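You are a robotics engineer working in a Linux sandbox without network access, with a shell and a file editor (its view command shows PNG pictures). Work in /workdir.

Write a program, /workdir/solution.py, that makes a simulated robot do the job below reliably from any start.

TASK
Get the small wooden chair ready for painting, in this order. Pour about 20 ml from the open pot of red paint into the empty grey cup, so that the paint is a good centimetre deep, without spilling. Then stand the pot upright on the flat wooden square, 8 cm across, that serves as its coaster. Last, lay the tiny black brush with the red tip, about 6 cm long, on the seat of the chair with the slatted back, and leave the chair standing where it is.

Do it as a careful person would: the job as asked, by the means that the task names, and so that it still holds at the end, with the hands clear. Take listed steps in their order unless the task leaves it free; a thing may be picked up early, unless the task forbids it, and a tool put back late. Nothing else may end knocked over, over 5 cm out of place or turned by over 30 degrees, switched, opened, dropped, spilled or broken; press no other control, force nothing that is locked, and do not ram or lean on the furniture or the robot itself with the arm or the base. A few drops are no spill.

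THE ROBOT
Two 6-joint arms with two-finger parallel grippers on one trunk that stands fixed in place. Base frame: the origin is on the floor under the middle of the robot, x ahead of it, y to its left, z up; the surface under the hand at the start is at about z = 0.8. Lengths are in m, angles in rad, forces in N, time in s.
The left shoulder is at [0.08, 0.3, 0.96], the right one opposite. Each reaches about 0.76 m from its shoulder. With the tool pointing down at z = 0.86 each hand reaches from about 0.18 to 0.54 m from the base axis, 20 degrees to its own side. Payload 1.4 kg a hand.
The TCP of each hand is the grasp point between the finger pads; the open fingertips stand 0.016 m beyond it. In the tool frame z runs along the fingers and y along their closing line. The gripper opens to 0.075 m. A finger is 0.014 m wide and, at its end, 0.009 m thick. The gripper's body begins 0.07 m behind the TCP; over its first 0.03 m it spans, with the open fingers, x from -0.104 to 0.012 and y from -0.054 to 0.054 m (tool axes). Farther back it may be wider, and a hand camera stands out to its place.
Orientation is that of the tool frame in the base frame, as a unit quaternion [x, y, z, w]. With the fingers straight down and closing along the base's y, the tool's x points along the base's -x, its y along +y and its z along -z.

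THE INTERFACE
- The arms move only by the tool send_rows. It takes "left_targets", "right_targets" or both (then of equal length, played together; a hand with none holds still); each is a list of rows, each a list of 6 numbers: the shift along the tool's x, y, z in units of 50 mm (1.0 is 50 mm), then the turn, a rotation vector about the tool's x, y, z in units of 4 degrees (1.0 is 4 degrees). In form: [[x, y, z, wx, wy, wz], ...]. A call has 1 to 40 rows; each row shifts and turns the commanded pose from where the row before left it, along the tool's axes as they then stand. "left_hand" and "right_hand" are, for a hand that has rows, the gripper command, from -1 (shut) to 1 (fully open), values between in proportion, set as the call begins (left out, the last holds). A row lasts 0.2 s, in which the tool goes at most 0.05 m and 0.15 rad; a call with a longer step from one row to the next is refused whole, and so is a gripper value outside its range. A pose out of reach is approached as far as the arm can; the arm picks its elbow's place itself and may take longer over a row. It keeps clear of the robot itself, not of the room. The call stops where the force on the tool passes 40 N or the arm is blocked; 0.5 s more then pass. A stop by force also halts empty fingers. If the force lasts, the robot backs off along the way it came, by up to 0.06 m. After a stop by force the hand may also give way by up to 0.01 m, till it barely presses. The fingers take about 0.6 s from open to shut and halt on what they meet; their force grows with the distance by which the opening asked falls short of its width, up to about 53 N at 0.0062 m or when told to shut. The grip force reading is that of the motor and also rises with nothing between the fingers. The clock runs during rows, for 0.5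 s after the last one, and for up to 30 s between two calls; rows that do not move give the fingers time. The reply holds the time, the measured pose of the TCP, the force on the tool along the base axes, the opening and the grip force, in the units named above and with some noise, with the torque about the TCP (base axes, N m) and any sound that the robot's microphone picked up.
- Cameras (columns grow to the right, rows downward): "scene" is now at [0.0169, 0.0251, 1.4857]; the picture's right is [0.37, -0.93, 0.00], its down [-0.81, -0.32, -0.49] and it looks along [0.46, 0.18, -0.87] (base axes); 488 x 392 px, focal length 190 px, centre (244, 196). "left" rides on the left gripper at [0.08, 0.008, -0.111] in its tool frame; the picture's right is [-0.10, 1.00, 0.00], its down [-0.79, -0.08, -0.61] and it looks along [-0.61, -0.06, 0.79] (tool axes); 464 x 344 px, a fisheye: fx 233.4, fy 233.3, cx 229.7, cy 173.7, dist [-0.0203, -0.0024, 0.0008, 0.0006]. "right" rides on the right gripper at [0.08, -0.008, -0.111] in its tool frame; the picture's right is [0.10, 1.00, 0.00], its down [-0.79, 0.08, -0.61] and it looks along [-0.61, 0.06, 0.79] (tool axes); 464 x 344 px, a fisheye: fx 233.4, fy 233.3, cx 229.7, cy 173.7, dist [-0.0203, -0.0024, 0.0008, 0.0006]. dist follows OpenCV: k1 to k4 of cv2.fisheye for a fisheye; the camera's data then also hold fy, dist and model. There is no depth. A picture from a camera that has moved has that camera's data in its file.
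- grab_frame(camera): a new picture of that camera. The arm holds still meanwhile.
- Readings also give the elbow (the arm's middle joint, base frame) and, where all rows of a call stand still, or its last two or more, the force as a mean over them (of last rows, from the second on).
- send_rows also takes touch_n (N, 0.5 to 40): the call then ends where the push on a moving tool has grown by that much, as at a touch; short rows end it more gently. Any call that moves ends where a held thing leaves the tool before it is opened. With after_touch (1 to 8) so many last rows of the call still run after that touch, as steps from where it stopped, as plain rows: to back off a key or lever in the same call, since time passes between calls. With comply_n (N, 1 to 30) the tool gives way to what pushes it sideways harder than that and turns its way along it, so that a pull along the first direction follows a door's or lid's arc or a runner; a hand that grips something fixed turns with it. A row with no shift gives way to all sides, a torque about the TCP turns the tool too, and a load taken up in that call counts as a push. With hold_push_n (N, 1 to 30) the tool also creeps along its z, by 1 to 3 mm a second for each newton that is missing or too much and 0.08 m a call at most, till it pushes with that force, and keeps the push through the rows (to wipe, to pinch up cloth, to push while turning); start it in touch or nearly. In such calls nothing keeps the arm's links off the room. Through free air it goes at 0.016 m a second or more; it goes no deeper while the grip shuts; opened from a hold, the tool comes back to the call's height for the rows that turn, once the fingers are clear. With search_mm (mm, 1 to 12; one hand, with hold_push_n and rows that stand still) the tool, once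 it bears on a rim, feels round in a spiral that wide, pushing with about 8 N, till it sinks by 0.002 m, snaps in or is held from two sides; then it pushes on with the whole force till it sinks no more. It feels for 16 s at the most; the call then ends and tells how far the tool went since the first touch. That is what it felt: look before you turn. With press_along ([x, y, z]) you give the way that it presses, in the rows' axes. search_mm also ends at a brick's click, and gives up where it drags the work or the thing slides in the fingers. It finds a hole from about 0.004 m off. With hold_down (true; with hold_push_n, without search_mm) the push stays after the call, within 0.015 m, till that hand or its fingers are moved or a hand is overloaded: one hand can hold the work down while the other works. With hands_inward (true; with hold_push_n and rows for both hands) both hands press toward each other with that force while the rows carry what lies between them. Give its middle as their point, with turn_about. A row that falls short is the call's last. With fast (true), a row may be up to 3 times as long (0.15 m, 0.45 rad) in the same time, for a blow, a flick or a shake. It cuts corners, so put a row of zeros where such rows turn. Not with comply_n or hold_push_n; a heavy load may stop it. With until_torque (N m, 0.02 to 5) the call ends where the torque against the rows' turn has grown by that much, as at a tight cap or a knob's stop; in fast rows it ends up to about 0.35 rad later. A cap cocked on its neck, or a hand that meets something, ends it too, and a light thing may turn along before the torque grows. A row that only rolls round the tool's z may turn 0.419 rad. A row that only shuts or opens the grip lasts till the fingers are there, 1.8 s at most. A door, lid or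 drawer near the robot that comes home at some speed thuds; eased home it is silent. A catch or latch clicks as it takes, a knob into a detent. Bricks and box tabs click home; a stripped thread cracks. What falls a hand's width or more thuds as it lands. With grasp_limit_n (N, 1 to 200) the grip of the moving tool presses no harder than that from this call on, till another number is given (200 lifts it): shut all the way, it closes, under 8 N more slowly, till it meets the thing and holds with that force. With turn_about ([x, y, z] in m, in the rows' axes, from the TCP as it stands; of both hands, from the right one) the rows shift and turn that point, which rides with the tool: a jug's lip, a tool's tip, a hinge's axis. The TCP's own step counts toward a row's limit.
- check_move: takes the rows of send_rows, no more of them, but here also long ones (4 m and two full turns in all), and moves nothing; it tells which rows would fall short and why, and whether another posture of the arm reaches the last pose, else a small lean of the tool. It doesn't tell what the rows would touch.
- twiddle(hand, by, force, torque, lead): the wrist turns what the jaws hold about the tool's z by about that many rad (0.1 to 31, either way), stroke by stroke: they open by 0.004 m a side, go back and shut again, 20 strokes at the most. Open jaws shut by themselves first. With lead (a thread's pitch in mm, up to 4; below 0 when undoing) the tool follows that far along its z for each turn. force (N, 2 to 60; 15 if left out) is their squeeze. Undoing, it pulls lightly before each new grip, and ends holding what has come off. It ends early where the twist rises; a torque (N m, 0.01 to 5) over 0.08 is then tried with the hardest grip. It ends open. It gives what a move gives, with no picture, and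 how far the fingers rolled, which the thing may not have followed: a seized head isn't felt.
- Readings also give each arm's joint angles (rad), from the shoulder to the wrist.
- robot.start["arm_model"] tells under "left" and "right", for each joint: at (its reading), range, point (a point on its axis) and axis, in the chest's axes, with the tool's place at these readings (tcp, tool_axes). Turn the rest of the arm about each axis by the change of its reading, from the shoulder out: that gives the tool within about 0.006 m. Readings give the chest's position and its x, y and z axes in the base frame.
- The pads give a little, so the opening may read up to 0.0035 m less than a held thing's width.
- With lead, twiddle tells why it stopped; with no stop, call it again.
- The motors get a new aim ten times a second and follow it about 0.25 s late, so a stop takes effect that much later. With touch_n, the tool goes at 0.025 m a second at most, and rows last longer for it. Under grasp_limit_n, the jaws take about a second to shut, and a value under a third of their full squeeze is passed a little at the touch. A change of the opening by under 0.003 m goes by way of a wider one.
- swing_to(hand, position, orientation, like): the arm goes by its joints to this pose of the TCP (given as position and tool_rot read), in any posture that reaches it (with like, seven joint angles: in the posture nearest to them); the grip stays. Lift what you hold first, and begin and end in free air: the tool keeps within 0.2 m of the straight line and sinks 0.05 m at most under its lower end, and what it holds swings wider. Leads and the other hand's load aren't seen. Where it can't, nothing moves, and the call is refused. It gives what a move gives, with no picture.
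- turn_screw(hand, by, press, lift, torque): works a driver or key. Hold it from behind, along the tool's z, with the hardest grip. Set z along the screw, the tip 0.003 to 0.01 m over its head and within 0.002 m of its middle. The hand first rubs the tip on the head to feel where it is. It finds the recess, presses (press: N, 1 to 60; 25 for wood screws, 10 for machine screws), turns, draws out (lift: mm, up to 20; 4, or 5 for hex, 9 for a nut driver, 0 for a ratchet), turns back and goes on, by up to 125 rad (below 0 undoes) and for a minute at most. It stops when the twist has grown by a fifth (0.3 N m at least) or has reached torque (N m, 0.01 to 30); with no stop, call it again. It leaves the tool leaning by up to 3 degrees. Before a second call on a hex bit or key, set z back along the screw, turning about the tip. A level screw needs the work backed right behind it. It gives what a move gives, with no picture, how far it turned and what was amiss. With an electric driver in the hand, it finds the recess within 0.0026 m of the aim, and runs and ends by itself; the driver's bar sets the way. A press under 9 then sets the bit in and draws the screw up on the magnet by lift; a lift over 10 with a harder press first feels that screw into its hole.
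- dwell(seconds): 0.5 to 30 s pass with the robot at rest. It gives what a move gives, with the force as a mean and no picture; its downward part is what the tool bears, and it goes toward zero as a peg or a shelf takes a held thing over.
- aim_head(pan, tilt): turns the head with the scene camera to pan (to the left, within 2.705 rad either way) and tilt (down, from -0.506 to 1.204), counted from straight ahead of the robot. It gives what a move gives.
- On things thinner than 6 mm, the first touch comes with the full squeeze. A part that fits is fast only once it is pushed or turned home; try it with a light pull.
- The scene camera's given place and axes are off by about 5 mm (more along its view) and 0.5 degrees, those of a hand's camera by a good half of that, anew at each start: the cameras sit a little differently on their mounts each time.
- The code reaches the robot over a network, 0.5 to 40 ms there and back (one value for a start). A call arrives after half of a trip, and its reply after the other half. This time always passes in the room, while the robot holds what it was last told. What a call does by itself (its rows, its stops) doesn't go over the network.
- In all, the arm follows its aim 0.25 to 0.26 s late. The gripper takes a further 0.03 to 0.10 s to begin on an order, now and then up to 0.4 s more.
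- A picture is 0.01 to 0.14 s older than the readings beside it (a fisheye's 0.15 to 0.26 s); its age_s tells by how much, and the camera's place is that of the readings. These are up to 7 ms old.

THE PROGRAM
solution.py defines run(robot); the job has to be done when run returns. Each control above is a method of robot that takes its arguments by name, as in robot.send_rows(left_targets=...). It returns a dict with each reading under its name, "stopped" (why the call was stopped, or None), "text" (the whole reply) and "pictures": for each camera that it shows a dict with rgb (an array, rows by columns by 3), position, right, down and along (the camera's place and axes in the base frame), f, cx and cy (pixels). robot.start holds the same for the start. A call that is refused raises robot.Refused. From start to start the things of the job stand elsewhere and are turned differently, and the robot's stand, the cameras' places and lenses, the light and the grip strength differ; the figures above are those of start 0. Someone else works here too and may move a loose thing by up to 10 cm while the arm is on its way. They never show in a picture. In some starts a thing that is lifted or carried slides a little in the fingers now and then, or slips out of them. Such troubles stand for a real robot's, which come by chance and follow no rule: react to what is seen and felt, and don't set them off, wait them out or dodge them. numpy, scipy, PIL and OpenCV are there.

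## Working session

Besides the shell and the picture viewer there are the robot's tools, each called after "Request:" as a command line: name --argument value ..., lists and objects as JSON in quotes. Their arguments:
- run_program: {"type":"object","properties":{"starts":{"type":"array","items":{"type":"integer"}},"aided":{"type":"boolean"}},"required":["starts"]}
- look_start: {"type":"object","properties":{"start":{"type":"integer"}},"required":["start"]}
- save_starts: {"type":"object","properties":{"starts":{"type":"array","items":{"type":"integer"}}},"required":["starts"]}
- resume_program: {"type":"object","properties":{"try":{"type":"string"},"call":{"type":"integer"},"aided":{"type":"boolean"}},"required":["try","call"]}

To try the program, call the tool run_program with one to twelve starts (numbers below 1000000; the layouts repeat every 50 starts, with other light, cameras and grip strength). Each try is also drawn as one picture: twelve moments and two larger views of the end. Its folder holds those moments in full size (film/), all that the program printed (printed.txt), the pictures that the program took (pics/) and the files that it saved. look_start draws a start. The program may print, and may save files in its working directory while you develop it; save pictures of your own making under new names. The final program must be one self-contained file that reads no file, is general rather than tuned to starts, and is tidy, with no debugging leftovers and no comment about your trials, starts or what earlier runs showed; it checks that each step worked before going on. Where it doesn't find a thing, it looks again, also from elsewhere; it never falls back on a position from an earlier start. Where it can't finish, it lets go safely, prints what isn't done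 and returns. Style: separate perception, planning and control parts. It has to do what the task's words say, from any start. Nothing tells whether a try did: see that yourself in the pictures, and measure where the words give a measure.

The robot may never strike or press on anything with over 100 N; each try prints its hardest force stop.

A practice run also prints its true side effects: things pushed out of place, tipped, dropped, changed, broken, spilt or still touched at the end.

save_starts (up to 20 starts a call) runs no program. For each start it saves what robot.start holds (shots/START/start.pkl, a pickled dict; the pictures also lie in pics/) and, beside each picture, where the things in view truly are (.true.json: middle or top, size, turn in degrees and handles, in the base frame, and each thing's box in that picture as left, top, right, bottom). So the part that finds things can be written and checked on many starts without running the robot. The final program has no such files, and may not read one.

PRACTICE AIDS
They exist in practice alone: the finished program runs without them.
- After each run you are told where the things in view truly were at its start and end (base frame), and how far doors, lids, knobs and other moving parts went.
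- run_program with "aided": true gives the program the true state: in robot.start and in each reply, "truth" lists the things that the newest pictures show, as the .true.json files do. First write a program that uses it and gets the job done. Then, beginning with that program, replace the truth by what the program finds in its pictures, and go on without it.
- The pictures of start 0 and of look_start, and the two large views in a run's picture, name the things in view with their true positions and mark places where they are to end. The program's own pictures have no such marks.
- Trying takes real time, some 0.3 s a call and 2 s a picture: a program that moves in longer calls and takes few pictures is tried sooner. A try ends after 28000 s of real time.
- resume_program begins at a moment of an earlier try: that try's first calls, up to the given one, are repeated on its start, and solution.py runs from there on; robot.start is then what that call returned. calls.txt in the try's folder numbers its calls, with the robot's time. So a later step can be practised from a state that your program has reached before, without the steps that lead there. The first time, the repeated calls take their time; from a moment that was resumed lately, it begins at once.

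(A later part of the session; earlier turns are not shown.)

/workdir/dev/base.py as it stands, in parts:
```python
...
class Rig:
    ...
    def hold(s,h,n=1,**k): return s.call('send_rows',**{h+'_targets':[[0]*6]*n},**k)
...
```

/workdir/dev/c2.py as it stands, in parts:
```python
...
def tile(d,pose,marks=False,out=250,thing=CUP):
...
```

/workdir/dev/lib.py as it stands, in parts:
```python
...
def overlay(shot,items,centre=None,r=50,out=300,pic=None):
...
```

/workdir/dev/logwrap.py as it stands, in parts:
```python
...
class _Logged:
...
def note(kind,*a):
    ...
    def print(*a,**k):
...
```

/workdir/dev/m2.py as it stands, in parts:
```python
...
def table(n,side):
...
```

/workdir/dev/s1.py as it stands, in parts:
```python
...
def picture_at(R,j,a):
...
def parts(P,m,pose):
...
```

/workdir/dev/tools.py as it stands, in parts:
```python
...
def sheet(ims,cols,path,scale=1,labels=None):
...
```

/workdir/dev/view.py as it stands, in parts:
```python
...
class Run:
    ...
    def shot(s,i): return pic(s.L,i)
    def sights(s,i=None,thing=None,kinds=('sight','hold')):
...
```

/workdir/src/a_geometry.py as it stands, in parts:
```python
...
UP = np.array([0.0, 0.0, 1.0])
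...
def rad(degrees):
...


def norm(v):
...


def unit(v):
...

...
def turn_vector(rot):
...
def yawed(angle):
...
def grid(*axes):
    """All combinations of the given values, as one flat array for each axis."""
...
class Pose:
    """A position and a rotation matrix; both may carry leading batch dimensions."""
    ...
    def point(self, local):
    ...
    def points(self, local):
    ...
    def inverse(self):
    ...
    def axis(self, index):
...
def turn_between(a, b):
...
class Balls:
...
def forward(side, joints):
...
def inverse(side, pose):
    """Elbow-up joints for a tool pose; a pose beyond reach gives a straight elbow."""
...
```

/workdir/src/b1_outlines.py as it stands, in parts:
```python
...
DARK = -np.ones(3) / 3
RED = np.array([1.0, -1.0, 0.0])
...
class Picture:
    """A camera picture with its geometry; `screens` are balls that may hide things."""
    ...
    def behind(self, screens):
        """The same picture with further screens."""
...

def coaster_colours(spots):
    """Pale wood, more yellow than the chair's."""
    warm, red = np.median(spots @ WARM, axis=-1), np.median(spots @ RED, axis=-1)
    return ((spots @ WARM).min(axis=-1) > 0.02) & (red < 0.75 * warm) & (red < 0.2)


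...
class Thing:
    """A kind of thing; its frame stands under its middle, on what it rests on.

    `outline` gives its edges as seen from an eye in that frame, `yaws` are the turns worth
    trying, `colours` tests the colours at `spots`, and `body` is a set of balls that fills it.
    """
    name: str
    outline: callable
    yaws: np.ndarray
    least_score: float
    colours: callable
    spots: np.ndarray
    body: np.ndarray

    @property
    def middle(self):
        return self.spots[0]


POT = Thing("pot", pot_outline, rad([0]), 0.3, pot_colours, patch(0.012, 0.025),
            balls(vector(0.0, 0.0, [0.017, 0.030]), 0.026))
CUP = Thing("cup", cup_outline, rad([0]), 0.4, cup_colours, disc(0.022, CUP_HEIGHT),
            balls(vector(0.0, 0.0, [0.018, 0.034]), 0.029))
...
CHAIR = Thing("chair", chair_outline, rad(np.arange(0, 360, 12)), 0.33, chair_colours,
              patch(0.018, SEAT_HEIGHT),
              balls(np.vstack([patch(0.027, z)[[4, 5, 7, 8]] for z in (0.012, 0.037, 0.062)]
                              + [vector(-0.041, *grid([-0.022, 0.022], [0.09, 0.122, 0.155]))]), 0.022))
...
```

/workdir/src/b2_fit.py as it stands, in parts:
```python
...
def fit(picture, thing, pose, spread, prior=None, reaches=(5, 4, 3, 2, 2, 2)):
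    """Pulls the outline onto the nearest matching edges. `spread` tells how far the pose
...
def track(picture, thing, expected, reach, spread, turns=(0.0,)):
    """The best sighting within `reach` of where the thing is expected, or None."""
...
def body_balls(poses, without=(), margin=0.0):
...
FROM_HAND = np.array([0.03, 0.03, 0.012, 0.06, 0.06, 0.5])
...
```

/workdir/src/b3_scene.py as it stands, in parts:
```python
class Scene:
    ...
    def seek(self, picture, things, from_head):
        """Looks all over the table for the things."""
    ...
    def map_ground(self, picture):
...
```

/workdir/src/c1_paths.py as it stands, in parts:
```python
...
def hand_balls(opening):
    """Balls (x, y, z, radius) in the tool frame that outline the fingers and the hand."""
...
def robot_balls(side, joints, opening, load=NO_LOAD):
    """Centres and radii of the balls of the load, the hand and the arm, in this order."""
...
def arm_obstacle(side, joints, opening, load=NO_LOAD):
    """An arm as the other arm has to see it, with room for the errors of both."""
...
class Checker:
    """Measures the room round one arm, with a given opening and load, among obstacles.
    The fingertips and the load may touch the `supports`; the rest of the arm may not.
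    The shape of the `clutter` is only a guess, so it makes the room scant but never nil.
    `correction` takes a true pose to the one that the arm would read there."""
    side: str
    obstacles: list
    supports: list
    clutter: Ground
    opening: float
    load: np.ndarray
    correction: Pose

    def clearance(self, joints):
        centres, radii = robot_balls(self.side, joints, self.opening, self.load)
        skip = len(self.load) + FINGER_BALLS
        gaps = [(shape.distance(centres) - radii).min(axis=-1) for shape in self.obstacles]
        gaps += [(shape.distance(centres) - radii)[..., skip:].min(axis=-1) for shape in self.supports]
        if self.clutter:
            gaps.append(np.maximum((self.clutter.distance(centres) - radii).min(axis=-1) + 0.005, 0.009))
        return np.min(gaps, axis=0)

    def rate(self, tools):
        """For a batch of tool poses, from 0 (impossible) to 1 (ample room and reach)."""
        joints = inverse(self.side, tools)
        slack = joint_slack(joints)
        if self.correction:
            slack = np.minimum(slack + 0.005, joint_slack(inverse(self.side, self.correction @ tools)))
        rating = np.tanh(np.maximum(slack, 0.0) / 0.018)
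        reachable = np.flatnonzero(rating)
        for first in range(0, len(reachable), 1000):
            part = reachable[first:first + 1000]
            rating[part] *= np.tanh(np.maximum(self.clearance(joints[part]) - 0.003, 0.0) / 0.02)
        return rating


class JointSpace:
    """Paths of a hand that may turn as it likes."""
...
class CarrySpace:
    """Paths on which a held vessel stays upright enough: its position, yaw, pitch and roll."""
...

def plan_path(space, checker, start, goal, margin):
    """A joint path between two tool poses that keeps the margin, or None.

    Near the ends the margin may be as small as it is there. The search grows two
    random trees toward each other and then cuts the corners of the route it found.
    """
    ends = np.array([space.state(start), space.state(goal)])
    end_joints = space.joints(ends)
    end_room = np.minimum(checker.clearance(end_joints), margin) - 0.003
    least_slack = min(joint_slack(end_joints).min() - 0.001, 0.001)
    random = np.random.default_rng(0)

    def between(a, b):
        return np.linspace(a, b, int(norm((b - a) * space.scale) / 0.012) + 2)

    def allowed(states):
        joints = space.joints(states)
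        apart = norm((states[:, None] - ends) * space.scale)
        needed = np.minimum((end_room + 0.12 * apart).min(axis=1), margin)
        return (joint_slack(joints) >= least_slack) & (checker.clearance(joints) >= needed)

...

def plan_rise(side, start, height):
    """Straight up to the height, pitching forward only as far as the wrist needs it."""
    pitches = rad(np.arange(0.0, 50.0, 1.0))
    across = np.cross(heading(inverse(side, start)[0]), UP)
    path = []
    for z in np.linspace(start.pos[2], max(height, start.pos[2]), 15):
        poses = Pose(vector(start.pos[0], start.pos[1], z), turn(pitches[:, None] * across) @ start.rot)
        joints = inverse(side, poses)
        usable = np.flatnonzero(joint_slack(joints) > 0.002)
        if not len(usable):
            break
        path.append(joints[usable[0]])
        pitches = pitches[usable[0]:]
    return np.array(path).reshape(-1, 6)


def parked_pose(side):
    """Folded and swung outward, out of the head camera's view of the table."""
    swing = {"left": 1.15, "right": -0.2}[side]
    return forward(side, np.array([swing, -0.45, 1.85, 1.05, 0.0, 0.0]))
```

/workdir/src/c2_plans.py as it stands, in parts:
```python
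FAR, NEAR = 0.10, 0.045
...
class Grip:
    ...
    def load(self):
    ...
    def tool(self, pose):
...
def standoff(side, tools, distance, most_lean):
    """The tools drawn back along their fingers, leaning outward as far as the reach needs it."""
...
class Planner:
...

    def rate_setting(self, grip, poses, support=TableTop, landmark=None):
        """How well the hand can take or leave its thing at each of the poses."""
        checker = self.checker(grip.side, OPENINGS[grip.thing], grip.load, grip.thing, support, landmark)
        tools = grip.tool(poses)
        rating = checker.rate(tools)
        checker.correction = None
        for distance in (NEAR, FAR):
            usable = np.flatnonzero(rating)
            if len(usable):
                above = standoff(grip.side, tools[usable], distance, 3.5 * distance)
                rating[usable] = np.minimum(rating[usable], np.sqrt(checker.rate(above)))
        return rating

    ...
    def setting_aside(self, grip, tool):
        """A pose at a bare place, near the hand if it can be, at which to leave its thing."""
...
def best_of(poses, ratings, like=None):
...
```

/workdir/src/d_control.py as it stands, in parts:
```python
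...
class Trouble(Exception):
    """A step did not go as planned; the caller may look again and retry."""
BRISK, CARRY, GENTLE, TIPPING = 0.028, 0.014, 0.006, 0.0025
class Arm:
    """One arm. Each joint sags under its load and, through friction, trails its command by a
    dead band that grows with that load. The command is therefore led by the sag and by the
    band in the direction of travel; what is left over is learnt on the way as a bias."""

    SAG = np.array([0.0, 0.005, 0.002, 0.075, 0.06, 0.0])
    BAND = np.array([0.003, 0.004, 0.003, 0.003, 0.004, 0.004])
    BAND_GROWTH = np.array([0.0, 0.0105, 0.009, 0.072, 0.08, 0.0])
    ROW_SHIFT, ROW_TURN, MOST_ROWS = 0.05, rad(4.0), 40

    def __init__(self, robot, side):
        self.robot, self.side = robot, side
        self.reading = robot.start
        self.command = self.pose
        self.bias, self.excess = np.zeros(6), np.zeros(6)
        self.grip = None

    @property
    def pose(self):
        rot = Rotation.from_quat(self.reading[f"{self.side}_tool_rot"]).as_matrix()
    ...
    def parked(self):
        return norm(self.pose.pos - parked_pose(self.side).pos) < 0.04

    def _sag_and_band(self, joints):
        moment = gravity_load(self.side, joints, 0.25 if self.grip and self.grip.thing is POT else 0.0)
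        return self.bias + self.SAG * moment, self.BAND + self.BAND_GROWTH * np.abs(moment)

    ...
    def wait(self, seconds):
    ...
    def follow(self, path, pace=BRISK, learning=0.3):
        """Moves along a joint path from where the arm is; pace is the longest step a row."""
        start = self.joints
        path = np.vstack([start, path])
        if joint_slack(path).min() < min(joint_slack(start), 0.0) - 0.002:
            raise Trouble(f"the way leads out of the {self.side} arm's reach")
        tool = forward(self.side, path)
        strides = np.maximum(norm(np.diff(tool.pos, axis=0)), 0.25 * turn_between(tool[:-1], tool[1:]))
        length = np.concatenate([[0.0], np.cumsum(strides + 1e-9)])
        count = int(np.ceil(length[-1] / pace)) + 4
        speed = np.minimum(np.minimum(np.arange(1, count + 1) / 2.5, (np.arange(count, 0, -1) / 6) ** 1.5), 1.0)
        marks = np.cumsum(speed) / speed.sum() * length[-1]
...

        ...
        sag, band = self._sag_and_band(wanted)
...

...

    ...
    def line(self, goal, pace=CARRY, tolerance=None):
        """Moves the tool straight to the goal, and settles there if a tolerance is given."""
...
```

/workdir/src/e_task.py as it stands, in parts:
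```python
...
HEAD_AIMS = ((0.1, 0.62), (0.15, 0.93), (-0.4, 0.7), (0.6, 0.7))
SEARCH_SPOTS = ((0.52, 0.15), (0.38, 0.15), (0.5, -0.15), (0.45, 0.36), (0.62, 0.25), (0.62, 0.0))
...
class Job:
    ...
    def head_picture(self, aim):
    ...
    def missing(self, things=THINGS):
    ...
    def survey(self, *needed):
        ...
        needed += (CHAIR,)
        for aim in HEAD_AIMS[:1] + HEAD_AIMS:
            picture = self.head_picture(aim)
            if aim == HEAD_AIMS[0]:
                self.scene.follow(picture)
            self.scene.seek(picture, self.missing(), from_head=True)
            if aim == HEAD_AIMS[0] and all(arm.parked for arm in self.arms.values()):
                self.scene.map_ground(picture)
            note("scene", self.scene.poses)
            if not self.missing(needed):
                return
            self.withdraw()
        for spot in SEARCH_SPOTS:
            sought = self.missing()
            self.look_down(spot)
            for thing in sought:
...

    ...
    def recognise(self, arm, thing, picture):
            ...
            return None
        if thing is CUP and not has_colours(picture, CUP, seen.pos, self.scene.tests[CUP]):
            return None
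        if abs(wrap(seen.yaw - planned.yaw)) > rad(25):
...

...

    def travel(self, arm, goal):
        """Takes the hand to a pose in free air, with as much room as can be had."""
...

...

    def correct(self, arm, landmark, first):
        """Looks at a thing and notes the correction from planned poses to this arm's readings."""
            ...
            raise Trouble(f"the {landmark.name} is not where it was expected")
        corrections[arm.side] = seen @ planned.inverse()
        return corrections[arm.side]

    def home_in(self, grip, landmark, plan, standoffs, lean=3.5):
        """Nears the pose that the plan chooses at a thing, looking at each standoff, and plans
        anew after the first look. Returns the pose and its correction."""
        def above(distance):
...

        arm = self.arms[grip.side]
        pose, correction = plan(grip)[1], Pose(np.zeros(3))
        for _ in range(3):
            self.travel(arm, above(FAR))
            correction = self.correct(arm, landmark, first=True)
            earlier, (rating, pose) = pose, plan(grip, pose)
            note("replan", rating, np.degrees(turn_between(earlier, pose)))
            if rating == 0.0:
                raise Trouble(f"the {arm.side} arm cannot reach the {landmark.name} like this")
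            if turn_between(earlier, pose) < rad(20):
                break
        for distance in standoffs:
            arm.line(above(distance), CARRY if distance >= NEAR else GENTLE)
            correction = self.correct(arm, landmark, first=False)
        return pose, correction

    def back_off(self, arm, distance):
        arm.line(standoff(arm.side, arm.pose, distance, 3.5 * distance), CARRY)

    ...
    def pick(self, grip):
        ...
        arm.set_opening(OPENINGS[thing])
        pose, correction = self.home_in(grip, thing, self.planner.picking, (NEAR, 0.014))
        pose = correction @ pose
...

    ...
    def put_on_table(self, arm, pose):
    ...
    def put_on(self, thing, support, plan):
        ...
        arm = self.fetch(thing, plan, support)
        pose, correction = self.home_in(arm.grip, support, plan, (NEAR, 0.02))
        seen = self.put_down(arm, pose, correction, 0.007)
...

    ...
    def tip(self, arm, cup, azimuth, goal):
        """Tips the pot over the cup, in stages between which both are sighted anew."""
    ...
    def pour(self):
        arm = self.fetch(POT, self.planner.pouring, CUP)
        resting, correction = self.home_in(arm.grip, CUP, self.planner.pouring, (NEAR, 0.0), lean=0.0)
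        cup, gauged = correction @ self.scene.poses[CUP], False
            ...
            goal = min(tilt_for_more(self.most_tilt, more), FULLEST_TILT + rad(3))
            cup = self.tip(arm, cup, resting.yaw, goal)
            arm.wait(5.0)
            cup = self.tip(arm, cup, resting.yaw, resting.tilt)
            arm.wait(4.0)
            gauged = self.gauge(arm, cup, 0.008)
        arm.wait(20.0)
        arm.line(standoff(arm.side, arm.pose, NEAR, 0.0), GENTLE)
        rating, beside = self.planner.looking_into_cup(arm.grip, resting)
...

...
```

```bash
cd /workdir && python - <<'EOF'
from dev.ed import *
# joint speed near a straight elbow
sub('d_control.py','''        strides = np.maximum(norm(np.diff(tool.pos, axis=0)), 0.25 * turn_between(tool[:-1], tool[1:]))
''','''        stretching = np.abs(np.diff(path[:, 2])) / np.interp(path[1:, 2], *self.ELBOW_STEP)
        strides = np.max([norm(np.diff(tool.pos, axis=0)), 0.25 * turn_between(tool[:-1], tool[1:]),
                          pace * stretching], axis=0)
''')
sub('d_control.py','''    band in the direction of travel; what is left over is learnt on the way as a bias."""
''','''    band in the direction of travel; what is left over is learnt on the way as a bias.
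    A nearly straight arm sways if its elbow moves fast, so the elbow's step a row is limited.
    `offset` is how far the readings were last seen to lie from the head's view of the scene."""
''')
sub('d_control.py','''    ROW_SHIFT, ROW_TURN''','''    ELBOW_STEP = ([0.5, 1.1], [0.012, 0.1])
    ROW_SHIFT, ROW_TURN''')
sub('d_control.py','''        self.grip = None

    @property
    def pose''','''        self.grip, self.offset = None, np.zeros(3)

    @property
    def pose''')
sub('d_control.py','''        return norm(self.pose.pos - parked_pose(self.side).pos) < 0.04
''','''        return np.abs(self.joints - inverse(self.side, parked_pose(self.side)))[:3].max() < 0.1
''')
sub('d_control.py','''    @property
    def parked''','''    @property
    def holds_pot(self):
        return bool(self.grip) and self.grip.thing is POT

    @property
    def parked''')
sub('d_control.py','0.25 if self.grip and self.grip.thing is POT else 0.0','0.25 if self.holds_pot else 0.0')

# checker with offset
sub('c1_paths.py','''    `correction` takes a true pose to the one that the arm would read there."""''',
 '''    `correction` takes a planned pose to the one that the arm would read there."""''')
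sub('c1_paths.py','''    def clearance(self, joints):
        centres, radii = robot_balls(self.side, joints, self.opening, self.load)
''','''    def clearance(self, joints, offset=0.0):
        centres, radii = robot_balls(self.side, joints, self.opening, self.load)
        centres = centres - offset
''')
sub('c1_paths.py','''    def rate(self, tools):
        """For a batch of tool poses, from 0 (impossible) to 1 (ample room and reach)."""''','''    def rate(self, tools, ample=0.02):
        """For a batch of tool poses, from 0 (impossible) to 1 (ample room and reach)."""''')
sub('c1_paths.py','- 0.003, 0.0) / 0.02)','- 0.003, 0.0) / ample)')
sub('c1_paths.py','def plan_path(space, checker, start, goal, margin):','def plan_path(space, checker, start, goal, margin, offset):')
sub('c1_paths.py','checker.clearance(end_joints)','checker.clearance(end_joints, offset)')
sub('c1_paths.py','(checker.clearance(joints) >= needed)','(checker.clearance(joints, offset) >= needed)')
sub('c1_paths.py','''def plan_rise(side, start, height):
    """Straight up to the height, pitching forward only as far as the wrist needs it."""
    pitches = rad(np.arange(0.0, 50.0, 1.0))
''','''def plan_rise(side, start, height, most_pitch):
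    """Straight up to the height, pitching forward only as far as the wrist needs it."""
    pitches = np.linspace(0.0, most_pitch, 50)
''')
between('c1_paths.py','def parked_pose(side):',None,'''def parked_pose(side, pitch=0.45):
    """Folded and swung outward, out of the head camera's view of the table."""
    swing = {"left": 1.15, "right": -0.2}[side]
    return forward(side, np.array([swing, -0.45, 1.85, min(1.5 - pitch, 1.4), 0.0, 0.0]))
''')
sub('c2_plans.py','''    def rate_setting(''','''    def lookout(self, side, opening, load, tool, lean):
        """A pose well behind the tool's for the first close look. Till then the hand's place
        among the things is in doubt by centimetres, so it needs much room."""
        backs, asides, ups = grid([0.0, 0.03, 0.06], [0.0, -0.03, 0.03, -0.06, 0.06], [0.0, 0.02, 0.04])
        tools = Pose(tool.pos + asides[:, None] * tool.axis(1) + ups[:, None] * UP, np.tile(tool.rot, (len(ups), 1, 1)))
        tools = standoff(side, tools, FAR, lean) @ Pose(-backs[:, None] * UP)
        liking = np.exp(-(backs + np.abs(asides) + ups) / 0.6)
        return best_of(tools, liking * self.checker(side, opening, load).rate(tools, 0.03))[1]

    def rate_setting(''')

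# cup colours at close range
sub('b1_outlines.py','''def coaster_colours''','''def close_cup_colours(spots):
    """Not black, and with no colour in it but that of the paint."""
    grey = np.ptp(spots, axis=-1) < 0.12 * (spots.max(axis=-1) + 0.25)
    paint = spots @ RED > 0.45 * spots[..., 0]
    return np.mean(grey | paint) > 0.85 and np.percentile(-spots @ DARK, 85) > 0.18


def coaster_colours''')
sub('e_task.py','self.scene.tests[CUP]):\n            return None','close_cup_colours):\n            return None')

between('e_task.py','''        for aim in HEAD_AIMS[:1] + HEAD_AIMS:''','''        for spot in SEARCH_SPOTS''','''        for aim in HEAD_AIMS[:1] + HEAD_AIMS:
            picture = self.head_picture(aim)
            if aim == HEAD_AIMS[0]:
                self.scene.follow(picture)
            if all(arm.parked for arm in self.arms.values()):
                self.scene.seek(picture, self.missing(), from_head=True)
                if aim == HEAD_AIMS[0]:
                    self.scene.map_ground(picture)
            note("scene", self.scene.poses)
            if not self.missing(needed):
                return
            self.park()
        self.withdraw()
''')
between('e_task.py','    def travel(self','    def correct(','''    def travel(self, arm, goal, pace=None):
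        """Takes the hand to a pose in free air, with as much room as can be had."""
        space = CarrySpace(arm.side, arm.grip.hold) if arm.holds_pot else JointSpace(arm.side)
        checker = self.planner.checker(arm.side, arm.opening, arm.load)
        checker.obstacles += [arm_obstacle(other.side, other.joints, other.opening)
                              for other in self.arms.values() if other is not arm]
        for margin in (0.045, 0.033, 0.02, 0.008):
            path = plan_path(space, checker, arm.pose, goal, margin, arm.offset)
            if path is not None:
                note("travel", margin * 1000, checker.clearance(path, arm.offset).min() * 1000, checker.clearance(path, arm.offset)[-1] * 1000)
                return arm.follow(path, pace or (CARRY if arm.grip else BRISK))
        raise Trouble(f"there is no free way for the {arm.side} arm")

    def park(self):
        """Takes both arms out of the head camera's view, with what they hold."""
        for arm in self.arms.values():
            if not arm.parked:
                height = min(arm.pose.pos[2] + 0.06 if CHAIR in self.scene.poses else 1.03, 1.03)
                spare = rad(30) - (arm.pose @ arm.grip.hold).tilt if arm.holds_pot else rad(50)
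                arm.follow(plan_rise(arm.side, arm.pose, height, max(spare, 0.0)), CARRY if arm.grip else BRISK)
                self.travel(arm, parked_pose(arm.side, np.pi - arm.grip.hold.tilt) if arm.holds_pot
                            else parked_pose(arm.side))
                arm.offset = np.zeros(3)

    def withdraw(self):
        """Leaves what the hands hold at a bare place and parks both arms."""
        for arm in self.arms.values():
            if arm.grip:
                self.put_on_table(arm, self.planner.setting_aside(arm.grip, arm.pose))
        self.park()

''')
sub('e_task.py','''        corrections[arm.side] = seen @ planned.inverse()
''','''        corrections[arm.side] = seen @ planned.inverse()
        arm.offset = arm.pose.pos - corrections[arm.side].inverse().point(arm.pose.pos)
''')
between('e_task.py','''        arm = self.arms[grip.side]
        pose, correction = plan(grip)[1]''','    def back_off','''        arm = self.arms[grip.side]
        pose = plan(grip)[1]
        for _ in range(3):
            self.travel(arm, self.planner.lookout(arm.side, arm.opening, arm.load, grip.tool(pose), lean * FAR))
            correction = self.correct(arm, landmark, first=True)
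            earlier, (rating, pose) = pose, plan(grip, pose)
            note("replan", rating, np.degrees(turn_between(earlier, pose)))
            if rating == 0.0:
                raise Trouble(f"the {arm.side} arm cannot reach the {landmark.name} like this")
            if turn_between(earlier, pose) < rad(20):
                break
        self.travel(arm, above(NEAR), CARRY)
        correction = self.correct(arm, landmark, first=False)
        arm.line(above(last), GENTLE)
        return pose, self.correct(arm, landmark, first=False)

''')
sub('e_task.py','''    def home_in(self, grip, landmark, plan, standoffs, lean=3.5):
        """Nears the pose that the plan chooses at a thing, looking at each standoff, and plans
        anew after the first look. Returns the pose and its correction."""''','''    def home_in(self, grip, landmark, plan, last, lean=3.5):
        """Nears the pose that the plan chooses at a thing to within `last`, looking three times,
        and plans anew after the first look. Returns the pose and its correction."""''')
sub('e_task.py','(NEAR, 0.014))','0.014)'); sub('e_task.py','(NEAR, 0.02))','0.02)'); sub('e_task.py','(NEAR, 0.0), lean','0.0, lean')
sub('e_task.py','''            cup = self.tip(arm, cup, resting.yaw, goal)
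            arm.wait(5.0)
            cup = self.tip(arm, cup, resting.yaw, resting.tilt)
''','''            try:
                cup = self.tip(arm, cup, resting.yaw, goal)
                arm.wait(5.0)
            finally:
                if arm.grip:
                    cup = self.tip(arm, cup, resting.yaw, resting.tilt)
''')
EOF
dev/build.sh; cat dev/q1.py
```

```text
1900 solution.py
from dev.lib import *
from dev.heads import *
from multiprocessing import Pool
H=build()
def scene_of(s):
    T=dict(truth(s)); h=None
    for k in H:
        if k==f'D{s}' or k.endswith(f'start{s}'): h=H[k]; T.update(h[2])
    sc=Scene()
    for t in THINGS:
        p=tpose(T,t.name)
        if p is not None: sc.poses[t]=p
    class G:
        def distance(self,p): return np.ones(p.shape[:-1])
        def bare_places(self,r): return table_points(.03,(.33,.6),(-.35,.45))
    if h: sc.map_ground(picture(h))
    else: sc.ground=G()
    return sc
def desc(g):
    t=g.hold.inverse(); return f"{g.side[0]}{np.degrees(np.pi-t.tilt):.0f}"+(f"/l{np.degrees(np.arcsin(t.rot[2,1])):.0f}" if g.thing is BRUSH else '')
def chain(P,thing,use,held=None):
    out=''
    for _ in range(3):
        g,stop=P.fetching(thing,use,held)
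        if g is None: return out+' IMPOSSIBLE',None
        if not held: out+=f' pick {desc(g)} {P.picking(g)[0]:.2f}'; P.scene.poses.pop(thing)
        if stop is None: return out+f' use {use(g)[0]:.2f} sl{1000*joint_slack(inverse(g.side,g.tool(use(g)[1]))):.0f}',g
        out+=f' stop({stop.pos[0]:.2f},{stop.pos[1]:.2f})'; P.scene.poses[thing]=stop; held=None
    return out+' LOOP',None
def one(s):
    sc=scene_of(s); P=Planner(sc); t0=time.time(); line=f'{s}:'; g=None
    if POT in sc.poses and CUP in sc.poses:
        o,g=chain(P,POT,P.pouring); line+=o
        if g: p=P.pouring(g)[1]; line+=' az,rest %.0f %.0f'%tuple(np.degrees([wrap(p.yaw-azimuth_of(p.pos-shoulder_axis(g.side))),p.tilt]))+' r%.3f'%norm((sc.poses[CUP].pos-shoulder_axis(g.side))[:2])
    if g and COASTER in sc.poses:
        o,g=chain(P,POT,P.standing_on_coaster,g); line+=' |'+o; sc.poses[POT]=sc.poses[COASTER].shifted(.009*UP)
    if BRUSH in sc.poses and CHAIR in sc.poses:
        o,g=chain(P,BRUSH,P.laying_on_seat); line+=' ||'+o
    return line+f' {time.time()-t0:.0f}s'
if __name__=='__main__':
    with Pool(2) as p: print('\n'.join(p.map(one,[int(x) for x in sys.argv[1].split(',')] if len(sys.argv)>1 else range(20),1)))
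```

Request:
run_program --starts '[14,13,15,1]' --aided true

```text
start 14: the program ran to its end; ended at 1246 s after 472 calls; force stops 0; side effects: arm brush on the floor; arm brush was dropped, not set down; picture: runs/015_start14/film.png
truly, at the start (base frame, m): pot of red paint middle [0.495, -0.119, 0.823], turned 135.0 degrees; paint mixing cup middle [0.639, 0.091, 0.823], turned 57.0 degrees; seat blank middle [0.686, -0.279, 0.804], turned 140.0 degrees; stubby brush middle [0.518, 0.136, 0.802], turned 106.0 degrees; small wooden chair middle [0.629, 0.213, 0.885], turned 10.0 degrees; rinsing glass middle [0.715, 0.355, 0.846], turned 180.0 degrees; lid of the green paint middle [0.72, 0.245, 0.845], turned 180.0 degrees; pot of green paint middle [0.72, 0.245, 0.823], turned 180.0 degrees; lid of the red paint middle [0.75, 0.15, 0.806], turned -180.0 degrees; model table middle [0.76, 0.475, 0.85], turned 172.0 degrees; lid of the blue paint middle [0.8, 0.245, 0.845], turned 180.0 degrees; pot of blue paint middle [0.8, 0.245, 0.823], turned 180.0 degrees
truly, at the end (base frame, m): pot of red paint middle [0.681, -0.275, 0.832], turned 122.0 degrees; paint mixing cup middle [0.639, 0.091, 0.823], turned 57.0 degrees; seat blank middle [0.686, -0.279, 0.804], turned 139.0 degrees; small wooden chair middle [0.629, 0.213, 0.885], turned 10.0 degrees
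truly, parts that move: teach arm fore link turns from 0 (shut) to 100 (open) degrees: 0 at the start, 0 to 0 on the way, 0 at the end; teach arm upper link turns from 0 (shut) to 60 (open) degrees: -0 at the start, -0 to -0 on the way, -0 at the end; teach arm hand turns from 0 (shut) to 110 (open) degrees: 0 at the start, 0 to 0 on the way, 0 at the end; teach arm swivel turns from 0 (shut) to -45 (open) degrees: -0 at the start, -0 to -0 on the way, -0 at the end; turntable plate turns from 0 (shut) to 90 (open) degrees: 0 at the start, 0 to 0 on the way, 0 at the end
[216] Trying again: the chair is turned otherwise than it seemed.
[262] Trying again: the chair is not where it was expected.
[277] Trying again: the brush is not in the hand.
[309] Trying again: there is no way to bring the brush to the chair.
[345] Trying again: the brush is not where it was expected.
[388] Trying again: the brush is nowhere to be seen.
[432] Trying again: the brush is nowhere to be seen.
[472] Trying again: the brush is nowhere to be seen.
[472] Not done: laying the brush on the chair.

start 13: the program ran to its end; ended at 429 s after 189 calls; force stops 0; side effects: none; picture: runs/015_start13/film.png
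truly, at the start (base frame, m): pot of red paint middle [0.453, -0.091, 0.823], turned -33.0 degrees; paint mixing cup middle [0.576, -0.003, 0.823], turned -65.0 degrees; seat blank middle [0.567, -0.215, 0.804], turned 6.0 degrees; stubby brush middle [0.428, 0.171, 0.802], turned 172.0 degrees; small wooden chair middle [0.509, 0.312, 0.885], turned 89.0 degrees; rinsing glass middle [0.715, 0.305, 0.846], turned 180.0 degrees; lid of the green paint middle [0.72, 0.195, 0.845], turned 180.0 degrees; pot of green paint middle [0.72, 0.195, 0.823], turned 180.0 degrees; model table middle [0.76, 0.425, 0.85], turned 172.0 degrees; lid of the red paint middle [0.75, 0.1, 0.806], turned -180.0 degrees; lid of the blue paint middle [0.8, 0.195, 0.845], turned 180.0 degrees; pot of blue paint middle [0.8, 0.195, 0.823], turned 180.0 degrees
truly, at the end (base frame, m): pot of red paint middle [0.575, -0.216, 0.832], turned -14.0 degrees; paint mixing cup middle [0.576, -0.003, 0.823], turned -65.0 degrees; seat blank middle [0.567, -0.215, 0.804], turned 6.0 degrees; stubby brush middle [0.488, 0.312, 0.873], turned 84.0 degrees; small wooden chair middle [0.508, 0.312, 0.885], turned 89.0 degrees
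truly, parts that move: teach arm fore link turns from 0 (shut) to 100 (open) degrees: 0 at the start, 0 to 0 on the way, 0 at the end; teach arm hand turns from 0 (shut) to 110 (open) degrees: 0 at the start, 0 to 0 on the way, 0 at the end; teach arm upper link turns from 0 (shut) to 60 (open) degrees: -0 at the start, -0 to -0 on the way, -0 at the end
[22] Trying again: the way leads out of the right arm's reach.

start 15: the program ran to its end; ended at 450 s after 201 calls; force stops 0; side effects: none; picture: runs/015_start15/film.png
truly, at the start (base frame, m): pot of red paint middle [0.513, -0.057, 0.823], turned -37.0 degrees; paint mixing cup middle [0.48, 0.037, 0.823], turned 89.0 degrees; seat blank middle [0.725, 0.008, 0.804], turned -33.0 degrees; stubby brush middle [0.531, 0.184, 0.802], turned -91.0 degrees; small wooden chair middle [0.538, 0.43, 0.885], turned 137.0 degrees; lid of the green paint middle [0.72, 0.295, 0.845], turned 180.0 degrees; pot of green paint middle [0.72, 0.295, 0.823], turned 180.0 degrees; rinsing glass middle [0.715, 0.405, 0.846], turned 180.0 degrees; lid of the red paint middle [0.75, 0.2, 0.806], turned -180.0 degrees; lid of the blue paint middle [0.8, 0.295, 0.845], turned 180.0 degrees; pot of blue paint middle [0.8, 0.295, 0.823], turned 180.0 degrees; model table middle [0.76, 0.525, 0.85], turned 172.0 degrees
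truly, at the end (base frame, m): pot of red paint middle [0.727, 0.005, 0.832], turned 38.0 degrees; paint mixing cup middle [0.48, 0.037, 0.823], turned 89.0 degrees; seat blank middle [0.728, 0.007, 0.804], turned -33.0 degrees; stubby brush middle [0.521, 0.413, 0.873], turned 108.0 degrees; small wooden chair middle [0.533, 0.429, 0.885], turned 137.0 degrees
truly, parts that move: teach arm fore link turns from 0 (shut) to 100 (open) degrees: 0 at the start, 0 to 0 on the way, 0 at the end; teach arm upper link turns from 0 (shut) to 60 (open) degrees: -0 at the start, -0 to -0 on the way, -0 at the end; teach arm swivel turns from 0 (shut) to -45 (open) degrees: -0 at the start, -0 to -0 on the way, -0 at the end; teach arm hand turns from 0 (shut) to 110 (open) degrees: 0 at the start, 0 to 0 on the way, 0 at the end
[125] Trying again: the left arm stopped: stopped in row 7 (left hand): the held thing left the tool; the commanded pose is now the measured one.

start 1: the program ran to its end; ended at 1050 s after 349 calls; force stops 0; side effects: none; picture: runs/015_start1/film.png
truly, at the start (base frame, m): pot of red paint middle [0.571, -0.218, 0.823], turned -3.0 degrees; paint mixing cup middle [0.466, 0.088, 0.823], turned -106.0 degrees; seat blank middle [0.636, -0.124, 0.804], turned 45.0 degrees; stubby brush middle [0.61, 0.081, 0.802], turned 15.0 degrees; small wooden chair middle [0.579, 0.17, 0.885], turned 34.0 degrees; rinsing glass middle [0.715, 0.305, 0.846], turned 180.0 degrees; lid of the green paint middle [0.72, 0.195, 0.845], turned 180.0 degrees; pot of green paint middle [0.72, 0.195, 0.823], turned 180.0 degrees; model table middle [0.76, 0.425, 0.85], turned 172.0 degrees; lid of the red paint middle [0.75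, 0.1, 0.806], turned -180.0 degrees; lid of the blue paint middle [0.8, 0.195, 0.845], turned 180.0 degrees; pot of blue paint middle [0.8, 0.195, 0.823], turned 180.0 degrees
truly, at the end (base frame, m): pot of red paint middle [0.634, -0.123, 0.832], turned -102.0 degrees; paint mixing cup middle [0.466, 0.088, 0.823], turned -106.0 degrees; seat blank middle [0.636, -0.124, 0.804], turned 45.0 degrees; stubby brush middle [0.609, 0.078, 0.802], turned 11.0 degrees; small wooden chair middle [0.579, 0.17, 0.885], turned 34.0 degrees
truly, parts that move: teach arm upper link turns from 0 (shut) to 60 (open) degrees: -0 at the start, -0 to -0 on the way, -0 at the end; teach arm fore link turns from 0 (shut) to 100 (open) degrees: 0 at the start, 0 to 0 on the way, 0 at the end; teach arm swivel turns from 0 (shut) to -45 (open) degrees: -0 at the start, -0 to -0 on the way, -0 at the end; teach arm hand turns from 0 (shut) to 110 (open) degrees: 0 at the start, 0 to 0 on the way, 0 at the end
[20] Trying again: the cup is not where it was expected.
[27] Trying again: the cup is not where it was expected.
[73] Trying again: the cup is not where it was expected.
[79] Trying again: there is no way to bring the pot to the cup.
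[160] Trying again: there is no way to bring the pot to the coaster.
[238] Trying again: the brush is not in the hand.
[243] Trying again: there is no way to bring the brush to the chair.
[251] Trying again: there is no way to bring the brush to the chair.
[280] Trying again: there is no way to bring the brush to the chair.
[285] Trying again: there is no way to bring the brush to the chair.
[314] Trying again: there is no way to bring the brush to the chair.
[324] Trying again: the brush is not where it was expected.
[349] Trying again: there is no way to bring the brush to the chair.
[349] Not done: laying the brush on the chair.
```

```bash
cd /workdir && awk -F'[][]' '$2>=170 && $2<=350' runs/015_start14/notes.txt | grep -v travel | cut -c1-130
```

```text
[183] touch [0.4,-0.4,3.]
[184] eased [-0.7,0.1,4.1]
[187] sight brush 0.90 vis 1.00 d[0.2,-2.8,1.6] r[0.6,-0.3,-0.1] w17.6
[191] scene cup[654.,103.,-10.] coaster[706.,-270.,-41.] chair[643.,236.,21.] pot[698.,-263.,6.] brush[485.,145.,-118.]
[191] fetch brush left pitch 20 lean 0 stop None
[194] sight brush 0.96 vis 1.00 d[-11.3,-36.6,1.4] r[-0.1,0.,-2.8] w22.6
[194] replan 0.8 0.
[196] sight brush 0.94 vis 1.00 d[-6.5,2.3,1.7] r[-0.1,0.,-0.2] w22.6
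[198] sight brush 0.90 vis 1.00 d[-0.3,4.2,3.4] r[-0.2,0.1,0.5] w22.6
[213] hold brush 0.99 vis 0.30 d[0.,-1.1,0.] r[-0.,0.,-0.] w3.5
[216] hold brush 0.84 vis 0.53 d[-2.4,-11.5,-0.3] r[0.,-0.,-0.] w3.5
[216] sight chair 0.43 vis 0.97 d[-6.1,-11.9,10.7] r[1.2,-3.9,78.8] w3.5
[216] Trying again: the chair is turned otherwise than it seemed.
[218] scene cup[654.,103.,-10.] coaster[709.,-273.,-41.] chair[643.,236.,100.] pot[698.,-263.,6.]
[218] fetch brush left pitch 20 lean 0 stop [0.47,0.24,0.8]
[234] touch [1.2,-1.6,-1.4]
[235] eased [2.2,-1.7,1.3]
[238] sight brush 0.97 vis 1.00 d[5.4,-13.2,2.8] r[-0.1,-0.,-2.4] w17.9
[242] scene cup[654.,103.,-10.] coaster[707.,-272.,-42.] chair[643.,236.,100.] pot[698.,-263.,6.] brush[487.,250.,-86.]
[242] fetch brush left pitch 30 lean 0 stop None
[245] sight brush 0.99 vis 1.00 d[-3.9,-12.4,-1.7] r[0.5,0.,-0.2] w21.6
[245] replan 0.8 0.
[247] sight brush 0.98 vis 1.00 d[-3.4,-6.9,0.2] r[-0.7,-0.1,0.2] w21.6
[249] sight brush 0.95 vis 1.00 d[-1.4,-2.8,0.7] r[-1.5,-0.1,0.2] w21.6
[259] hold brush 0.95 vis 0.40 d[0.2,6.6,-0.2] r[-0.2,-0.,-0.] w3.7
[262] hold brush 0.79 vis 0.45 d[-1.4,-0.5,-0.1] r[0.,-0.,0.] w3.7
[262] sight chair NONE w3.7
[262] Trying again: the chair is not where it was expected.
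[264] scene cup[654.,104.,-10.] coaster[709.,-273.,-41.] pot[698.,-263.,6.]
[268] scene cup[654.,103.,-10.] coaster[708.,-272.,-41.] pot[698.,-264.,6.]
[270] scene cup[654.,103.,-10.] coaster[708.,-272.,-41.] pot[698.,-264.,6.]
[272] scene cup[654.,103.,-10.] coaster[708.,-272.,-41.] pot[698.,-264.,6.] chair[631.,218.,101.]
[272] fetch brush left pitch 30 lean 0 stop None
[275] hold brush 0.83 vis 0.45 d[-0.6,-0.4,0.] r[0.,-0.,0.] w3.7
[275] sight chair 0.45 vis 0.97 d[5.1,-3.6,18.1] r[1.5,-2.9,-1.7] w3.7
[275] replan 0.2 0.
[277] hold brush NONE w3.7
[277] Trying again: the brush is not in the hand.
[282] scene cup[654.,103.,-10.] coaster[705.,-269.,-41.] pot[698.,-263.,6.] chair[636.,227.,98.]
[283] scene cup[654.,103.,-10.] coaster[705.,-270.,-42.] pot[698.,-263.,6.] chair[638.,228.,97.]
[285] scene cup[654.,103.,-10.] coaster[705.,-270.,-42.] pot[698.,-263.,6.] chair[638.,228.,97.]
[287] scene cup[654.,103.,-10.] coaster[705.,-270.,-42.] pot[698.,-263.,6.] chair[638.,228.,97.]
[289] scene cup[654.,103.,-10.] coaster[705.,-270.,-42.] pot[698.,-263.,6.] chair[638.,228.,97.]
[293] scene cup[654.,103.,-10.] coaster[705.,-270.,-42.] pot[698.,-263.,6.] chair[638.,228.,97.]
[301] scene cup[654.,103.,-10.] coaster[705.,-270.,-42.] pot[698.,-263.,6.] chair[638.,228.,97.]
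[309] scene cup[654.,103.,-10.] coaster[705.,-270.,-42.] pot[698.,-263.,6.] chair[638.,228.,97.] brush[669.,33.,62.]
[309] Trying again: there is no way to bring the brush to the chair.
[311] scene cup[654.,104.,-10.] coaster[707.,-271.,-41.] pot[698.,-263.,6.]
[312] scene cup[654.,104.,-10.] coaster[707.,-271.,-41.] pot[698.,-263.,6.]
[314] scene cup[654.,104.,-10.] coaster[707.,-271.,-41.] pot[698.,-263.,6.]
[316] scene cup[654.,104.,-10.] coaster[707.,-271.,-41.] pot[698.,-263.,6.] chair[652.,-253.,-23.]
[318] scene cup[654.,104.,-10.] coaster[707.,-271.,-41.] pot[698.,-263.,6.] chair[652.,-253.,-23.]
[322] scene cup[654.,104.,-10.] coaster[707.,-271.,-41.] pot[698.,-263.,6.] chair[652.,-253.,-23.]
[326] scene cup[654.,104.,-10.] coaster[707.,-271.,-41.] pot[698.,-263.,6.] chair[652.,-253.,-23.]
[334] scene cup[654.,104.,-10.] coaster[707.,-271.,-41.] pot[698.,-263.,6.] chair[652.,-253.,-23.]
[342] scene cup[654.,104.,-10.] coaster[707.,-271.,-41.] pot[698.,-263.,6.] chair[652.,-253.,-23.] brush[691.,348.,-174.]
[342] fetch brush left pitch 40 lean 0 stop [0.47,-0.03,0.8]
[345] sight brush NONE w22.6
[345] Trying again: the brush is not where it was expected.
[350] scene cup[654.,103.,-10.] coaster[707.,-271.,-41.] pot[698.,-263.,6.] chair[650.,-247.,-22.]
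```

```bash
cd /workdir && python -m dev.full 015_start14:213,216,259,262,275,277,-277,-282
```

```text
(no output)
```

View /workdir/pics/a.png

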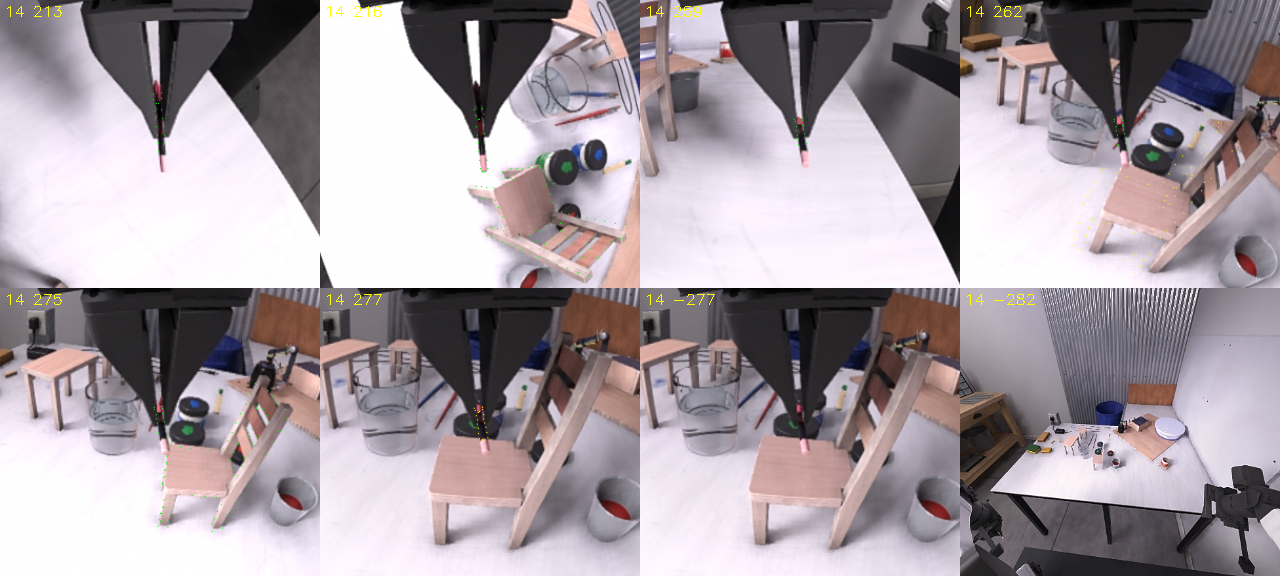

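```bash
cd /workdir && cat > dev/x.py <<'EOF'
from dev.s1 import *
R=Run('015_start14'); CHAIR.least_score=0; tiles=[];lab=[]
for i in (216,262,275):
    for j,m,e,p,a in R.sights(i,'chair'):
        P=picture_at(R,j,a); e=Pose(e.pos,yawed(rad(100)))
        for reach in (.036,.06):
            s=track(P,CHAIR,e,reach,FROM_HAND,rad([0,-12,12])); print(j,reach,round(s.score,2),(s.pose.pos-e.pos)*1000,np.degrees(turn_vector(s.pose.rot@e.rot.T)),parts(P,CHAIR,s.pose)[:3])
        tiles.append(overlay(R.shot(j),[(m,s.pose)],s.pose.point([-.02,0,.09]),85,420)[::-1,::-1].copy()); lab.append(j)
sheet(tiles,3,'pics/a.png',labels=lab)
EOF
python -m dev.x
```

```text
216 0.036 0.52 [-1.04  -7.753 10.158] [ 4.05  -5.26  -0.348] [0.562 0.451 0.551]
216 0.06 0.52 [-1.04  -7.753 10.158] [ 4.05  -5.26  -0.348] [0.562 0.451 0.551]
262 0.036 0.28 [ -5.737 -17.915  -6.606] [ 1.226 -1.174  1.393] [0.315 0.271 0.251]
262 0.06 0.28 [ -5.737 -17.915  -6.606] [ 1.226 -1.174  1.393] [0.315 0.271 0.251]
275 0.036 0.45 [ 8.691 -1.898 18.296] [ 1.402 -3.053 -1.044] [0.477 0.511 0.364]
275 0.06 0.45 [ 8.691 -1.898 18.296] [ 1.402 -3.053 -1.044] [0.477 0.511 0.364]
```

View /workdir/pics/a.png

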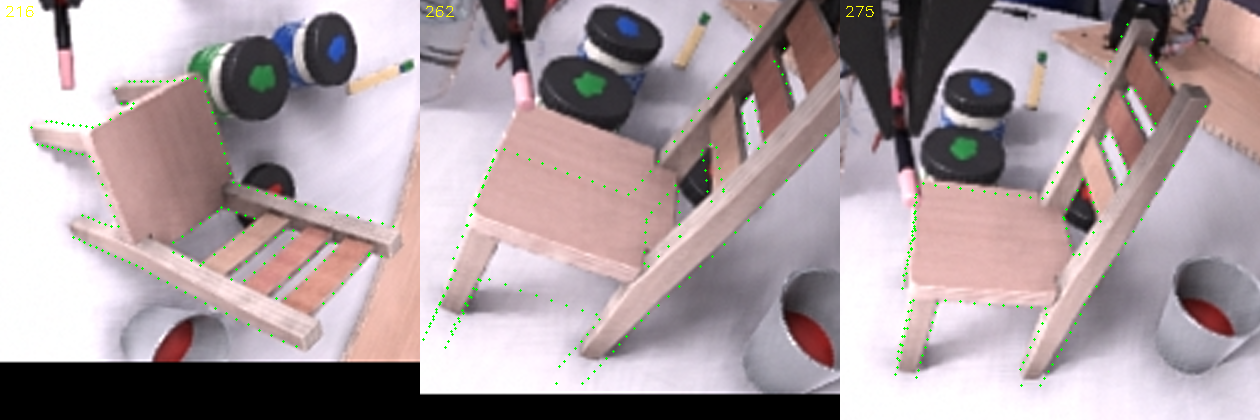

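```bash
cd /workdir && cat > dev/t1.py <<'EOF'
# first-look robustness: perturb the expectation, see whether track finds the recorded pose again
from dev.s1 import *
from multiprocessing import Pool
import os
def collect():
    D=[]
    for d in sorted(glob.glob('runs/0*')):
        name=d[5:]
        if not os.path.exists(d+'/notes.txt') or int(name[:3])<10 or name[:3] in('012','013','014'): continue
        R=Run(name); last={}
        for j,m,e,p,a in R.sights(kinds=('sight',)):
            if p is None: continue
            P=picture_at(R,j,a); dist=norm(P.camera.pos-p.point(m.middle))
            if dist>.2 and j-last.get(m.name,-99)>6:
                arm=a[3]; last[m.name]=j
                D.append(dict(run=name,i=j,thing=m.name,shot=R.shot(j),got=(p.pos,p.rot),score=a[2][2],tool=arm[2][1:],opening=arm[3],held=arm[4] and arm[4][2],hold=arm[4] and arm[4][3][1:]))
    pickle.dump(D,open('dev/first.pkl','wb')); return D
def P_of(d):
    tool=Pose(*d['tool']); h=hand_balls(d['opening']); P=Picture(d['shot'],Balls(tool.points(h[:,:3]),h[:,3]+.002))
    return P.behind(body_balls({MODELS[d['held']]:tool@Pose(*d['hold'])})) if d['hold'] else P
TURNS={'brush':[0,-12,12,180],'chair':[0,-12,12,90,180,270]}
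def one(job):
    k,seed=job; d=D[k]; m=MODELS[d['thing']]; P=P_of(d); g=np.random.default_rng(seed*1000+k)
    ref=fit(P,m,Pose(*d['got']),FROM_HAND); t0=time.process_time()
    yaw=g.normal()*.12+(g.choice(4)*np.pi/2*(seed%2) if m is CHAIR else 0)
    e=Pose(ref.pose.pos+unit(g.normal(size=3))*g.uniform(.015,.036),yawed(ref.pose.yaw+yaw))
    s=first_look(P,m,e)
    return d['thing'],k,ref.score,(s.score if s else 0),(norm(s.pose.point(m.middle)-ref.pose.point(m.middle))*1000 if s else 99),time.process_time()-t0
def first_look(P,m,e): return track(P,m,e,.036,FROM_HAND,rad(TURNS.get(m.name,[0])))
if __name__=='__main__':
    D=collect() if sys.argv[1]=='collect' else pickle.load(open('dev/first.pkl','rb'))
    names=sys.argv[2].split(','); n=int(sys.argv[3])
    jobs=[(k,s) for name in names for k in [k for k,d in enumerate(D) if d['thing']==name][-16:] for s in range(n)]
    with Pool(2) as p: O=p.map(one,jobs,1)
    for name in names:
        o=[x for x in O if x[0]==name]; a=np.array([x[1:] for x in o])
        print(name,len(o),'ref',np.percentile(a[:,1],[0,50]),'err',np.percentile(a[:,3],[50,90]),'t %.1f'%a[:,4].mean(),'bad:',' '.join('%d:%.2f/%.2f/%d'%tuple(x[:4]) for x in a if x[3]>8))
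EOF
export OMP_NUM_THREADS=1 OPENBLAS_NUM_THREADS=1; time python -m dev.t1 collect chair,pot,cup,coaster,brush 3
```

```text
chair 33 ref [0.458 0.566] err [0.611 5.397] t 2.7 bad: 40:0.66/0.46/11 86:0.46/0.00/99
pot 48 ref [0.428 0.562] err [0.985 2.169] t 0.4 bad: 88:0.50/0.00/99
cup 48 ref [0.469 0.74 ] err [1.928 5.709] t 0.4 bad: 47:0.54/0.40/25 60:0.74/0.74/17 63:0.47/0.00/99
coaster 36 ref [0.45 0.81] err [1.286 6.369] t 0.3 bad: 3:0.86/0.00/99 25:0.45/0.38/12 56:0.75/0.62/15
brush 39 ref [0.843 0.964] err [12.184 23.915] t 0.4 bad: 4:0.89/0.89/8 13:0.99/0.98/17 13:0.99/0.86/28 20:0.99/0.94/14 28:0.96/0.95/11 28:0.96/0.82/23 28:0.96/0.91/22 33:0.96/0.79/23 39:0.97/0.91/25 39:0.97/0.91/22 57:0.99/0.98/15 57:0.99/0.93/17 68:0.84/0.84/10 68:0.84/0.79/23 68:0.84/0.82/13 75:0.96/0.95/14 75:0.96/0.95/13 82:0.98/0.95/12 83:0.96/0.96/9 83:0.96/0.95/10 83:0.96/0.95/14 85:0.99/0.99/22 85:0.99/0.99/15 93:0.96/0.94/14 93:0.96/0.85/24
real	1m33.664s
user	2m55.000s
sys	0m1.115s
```

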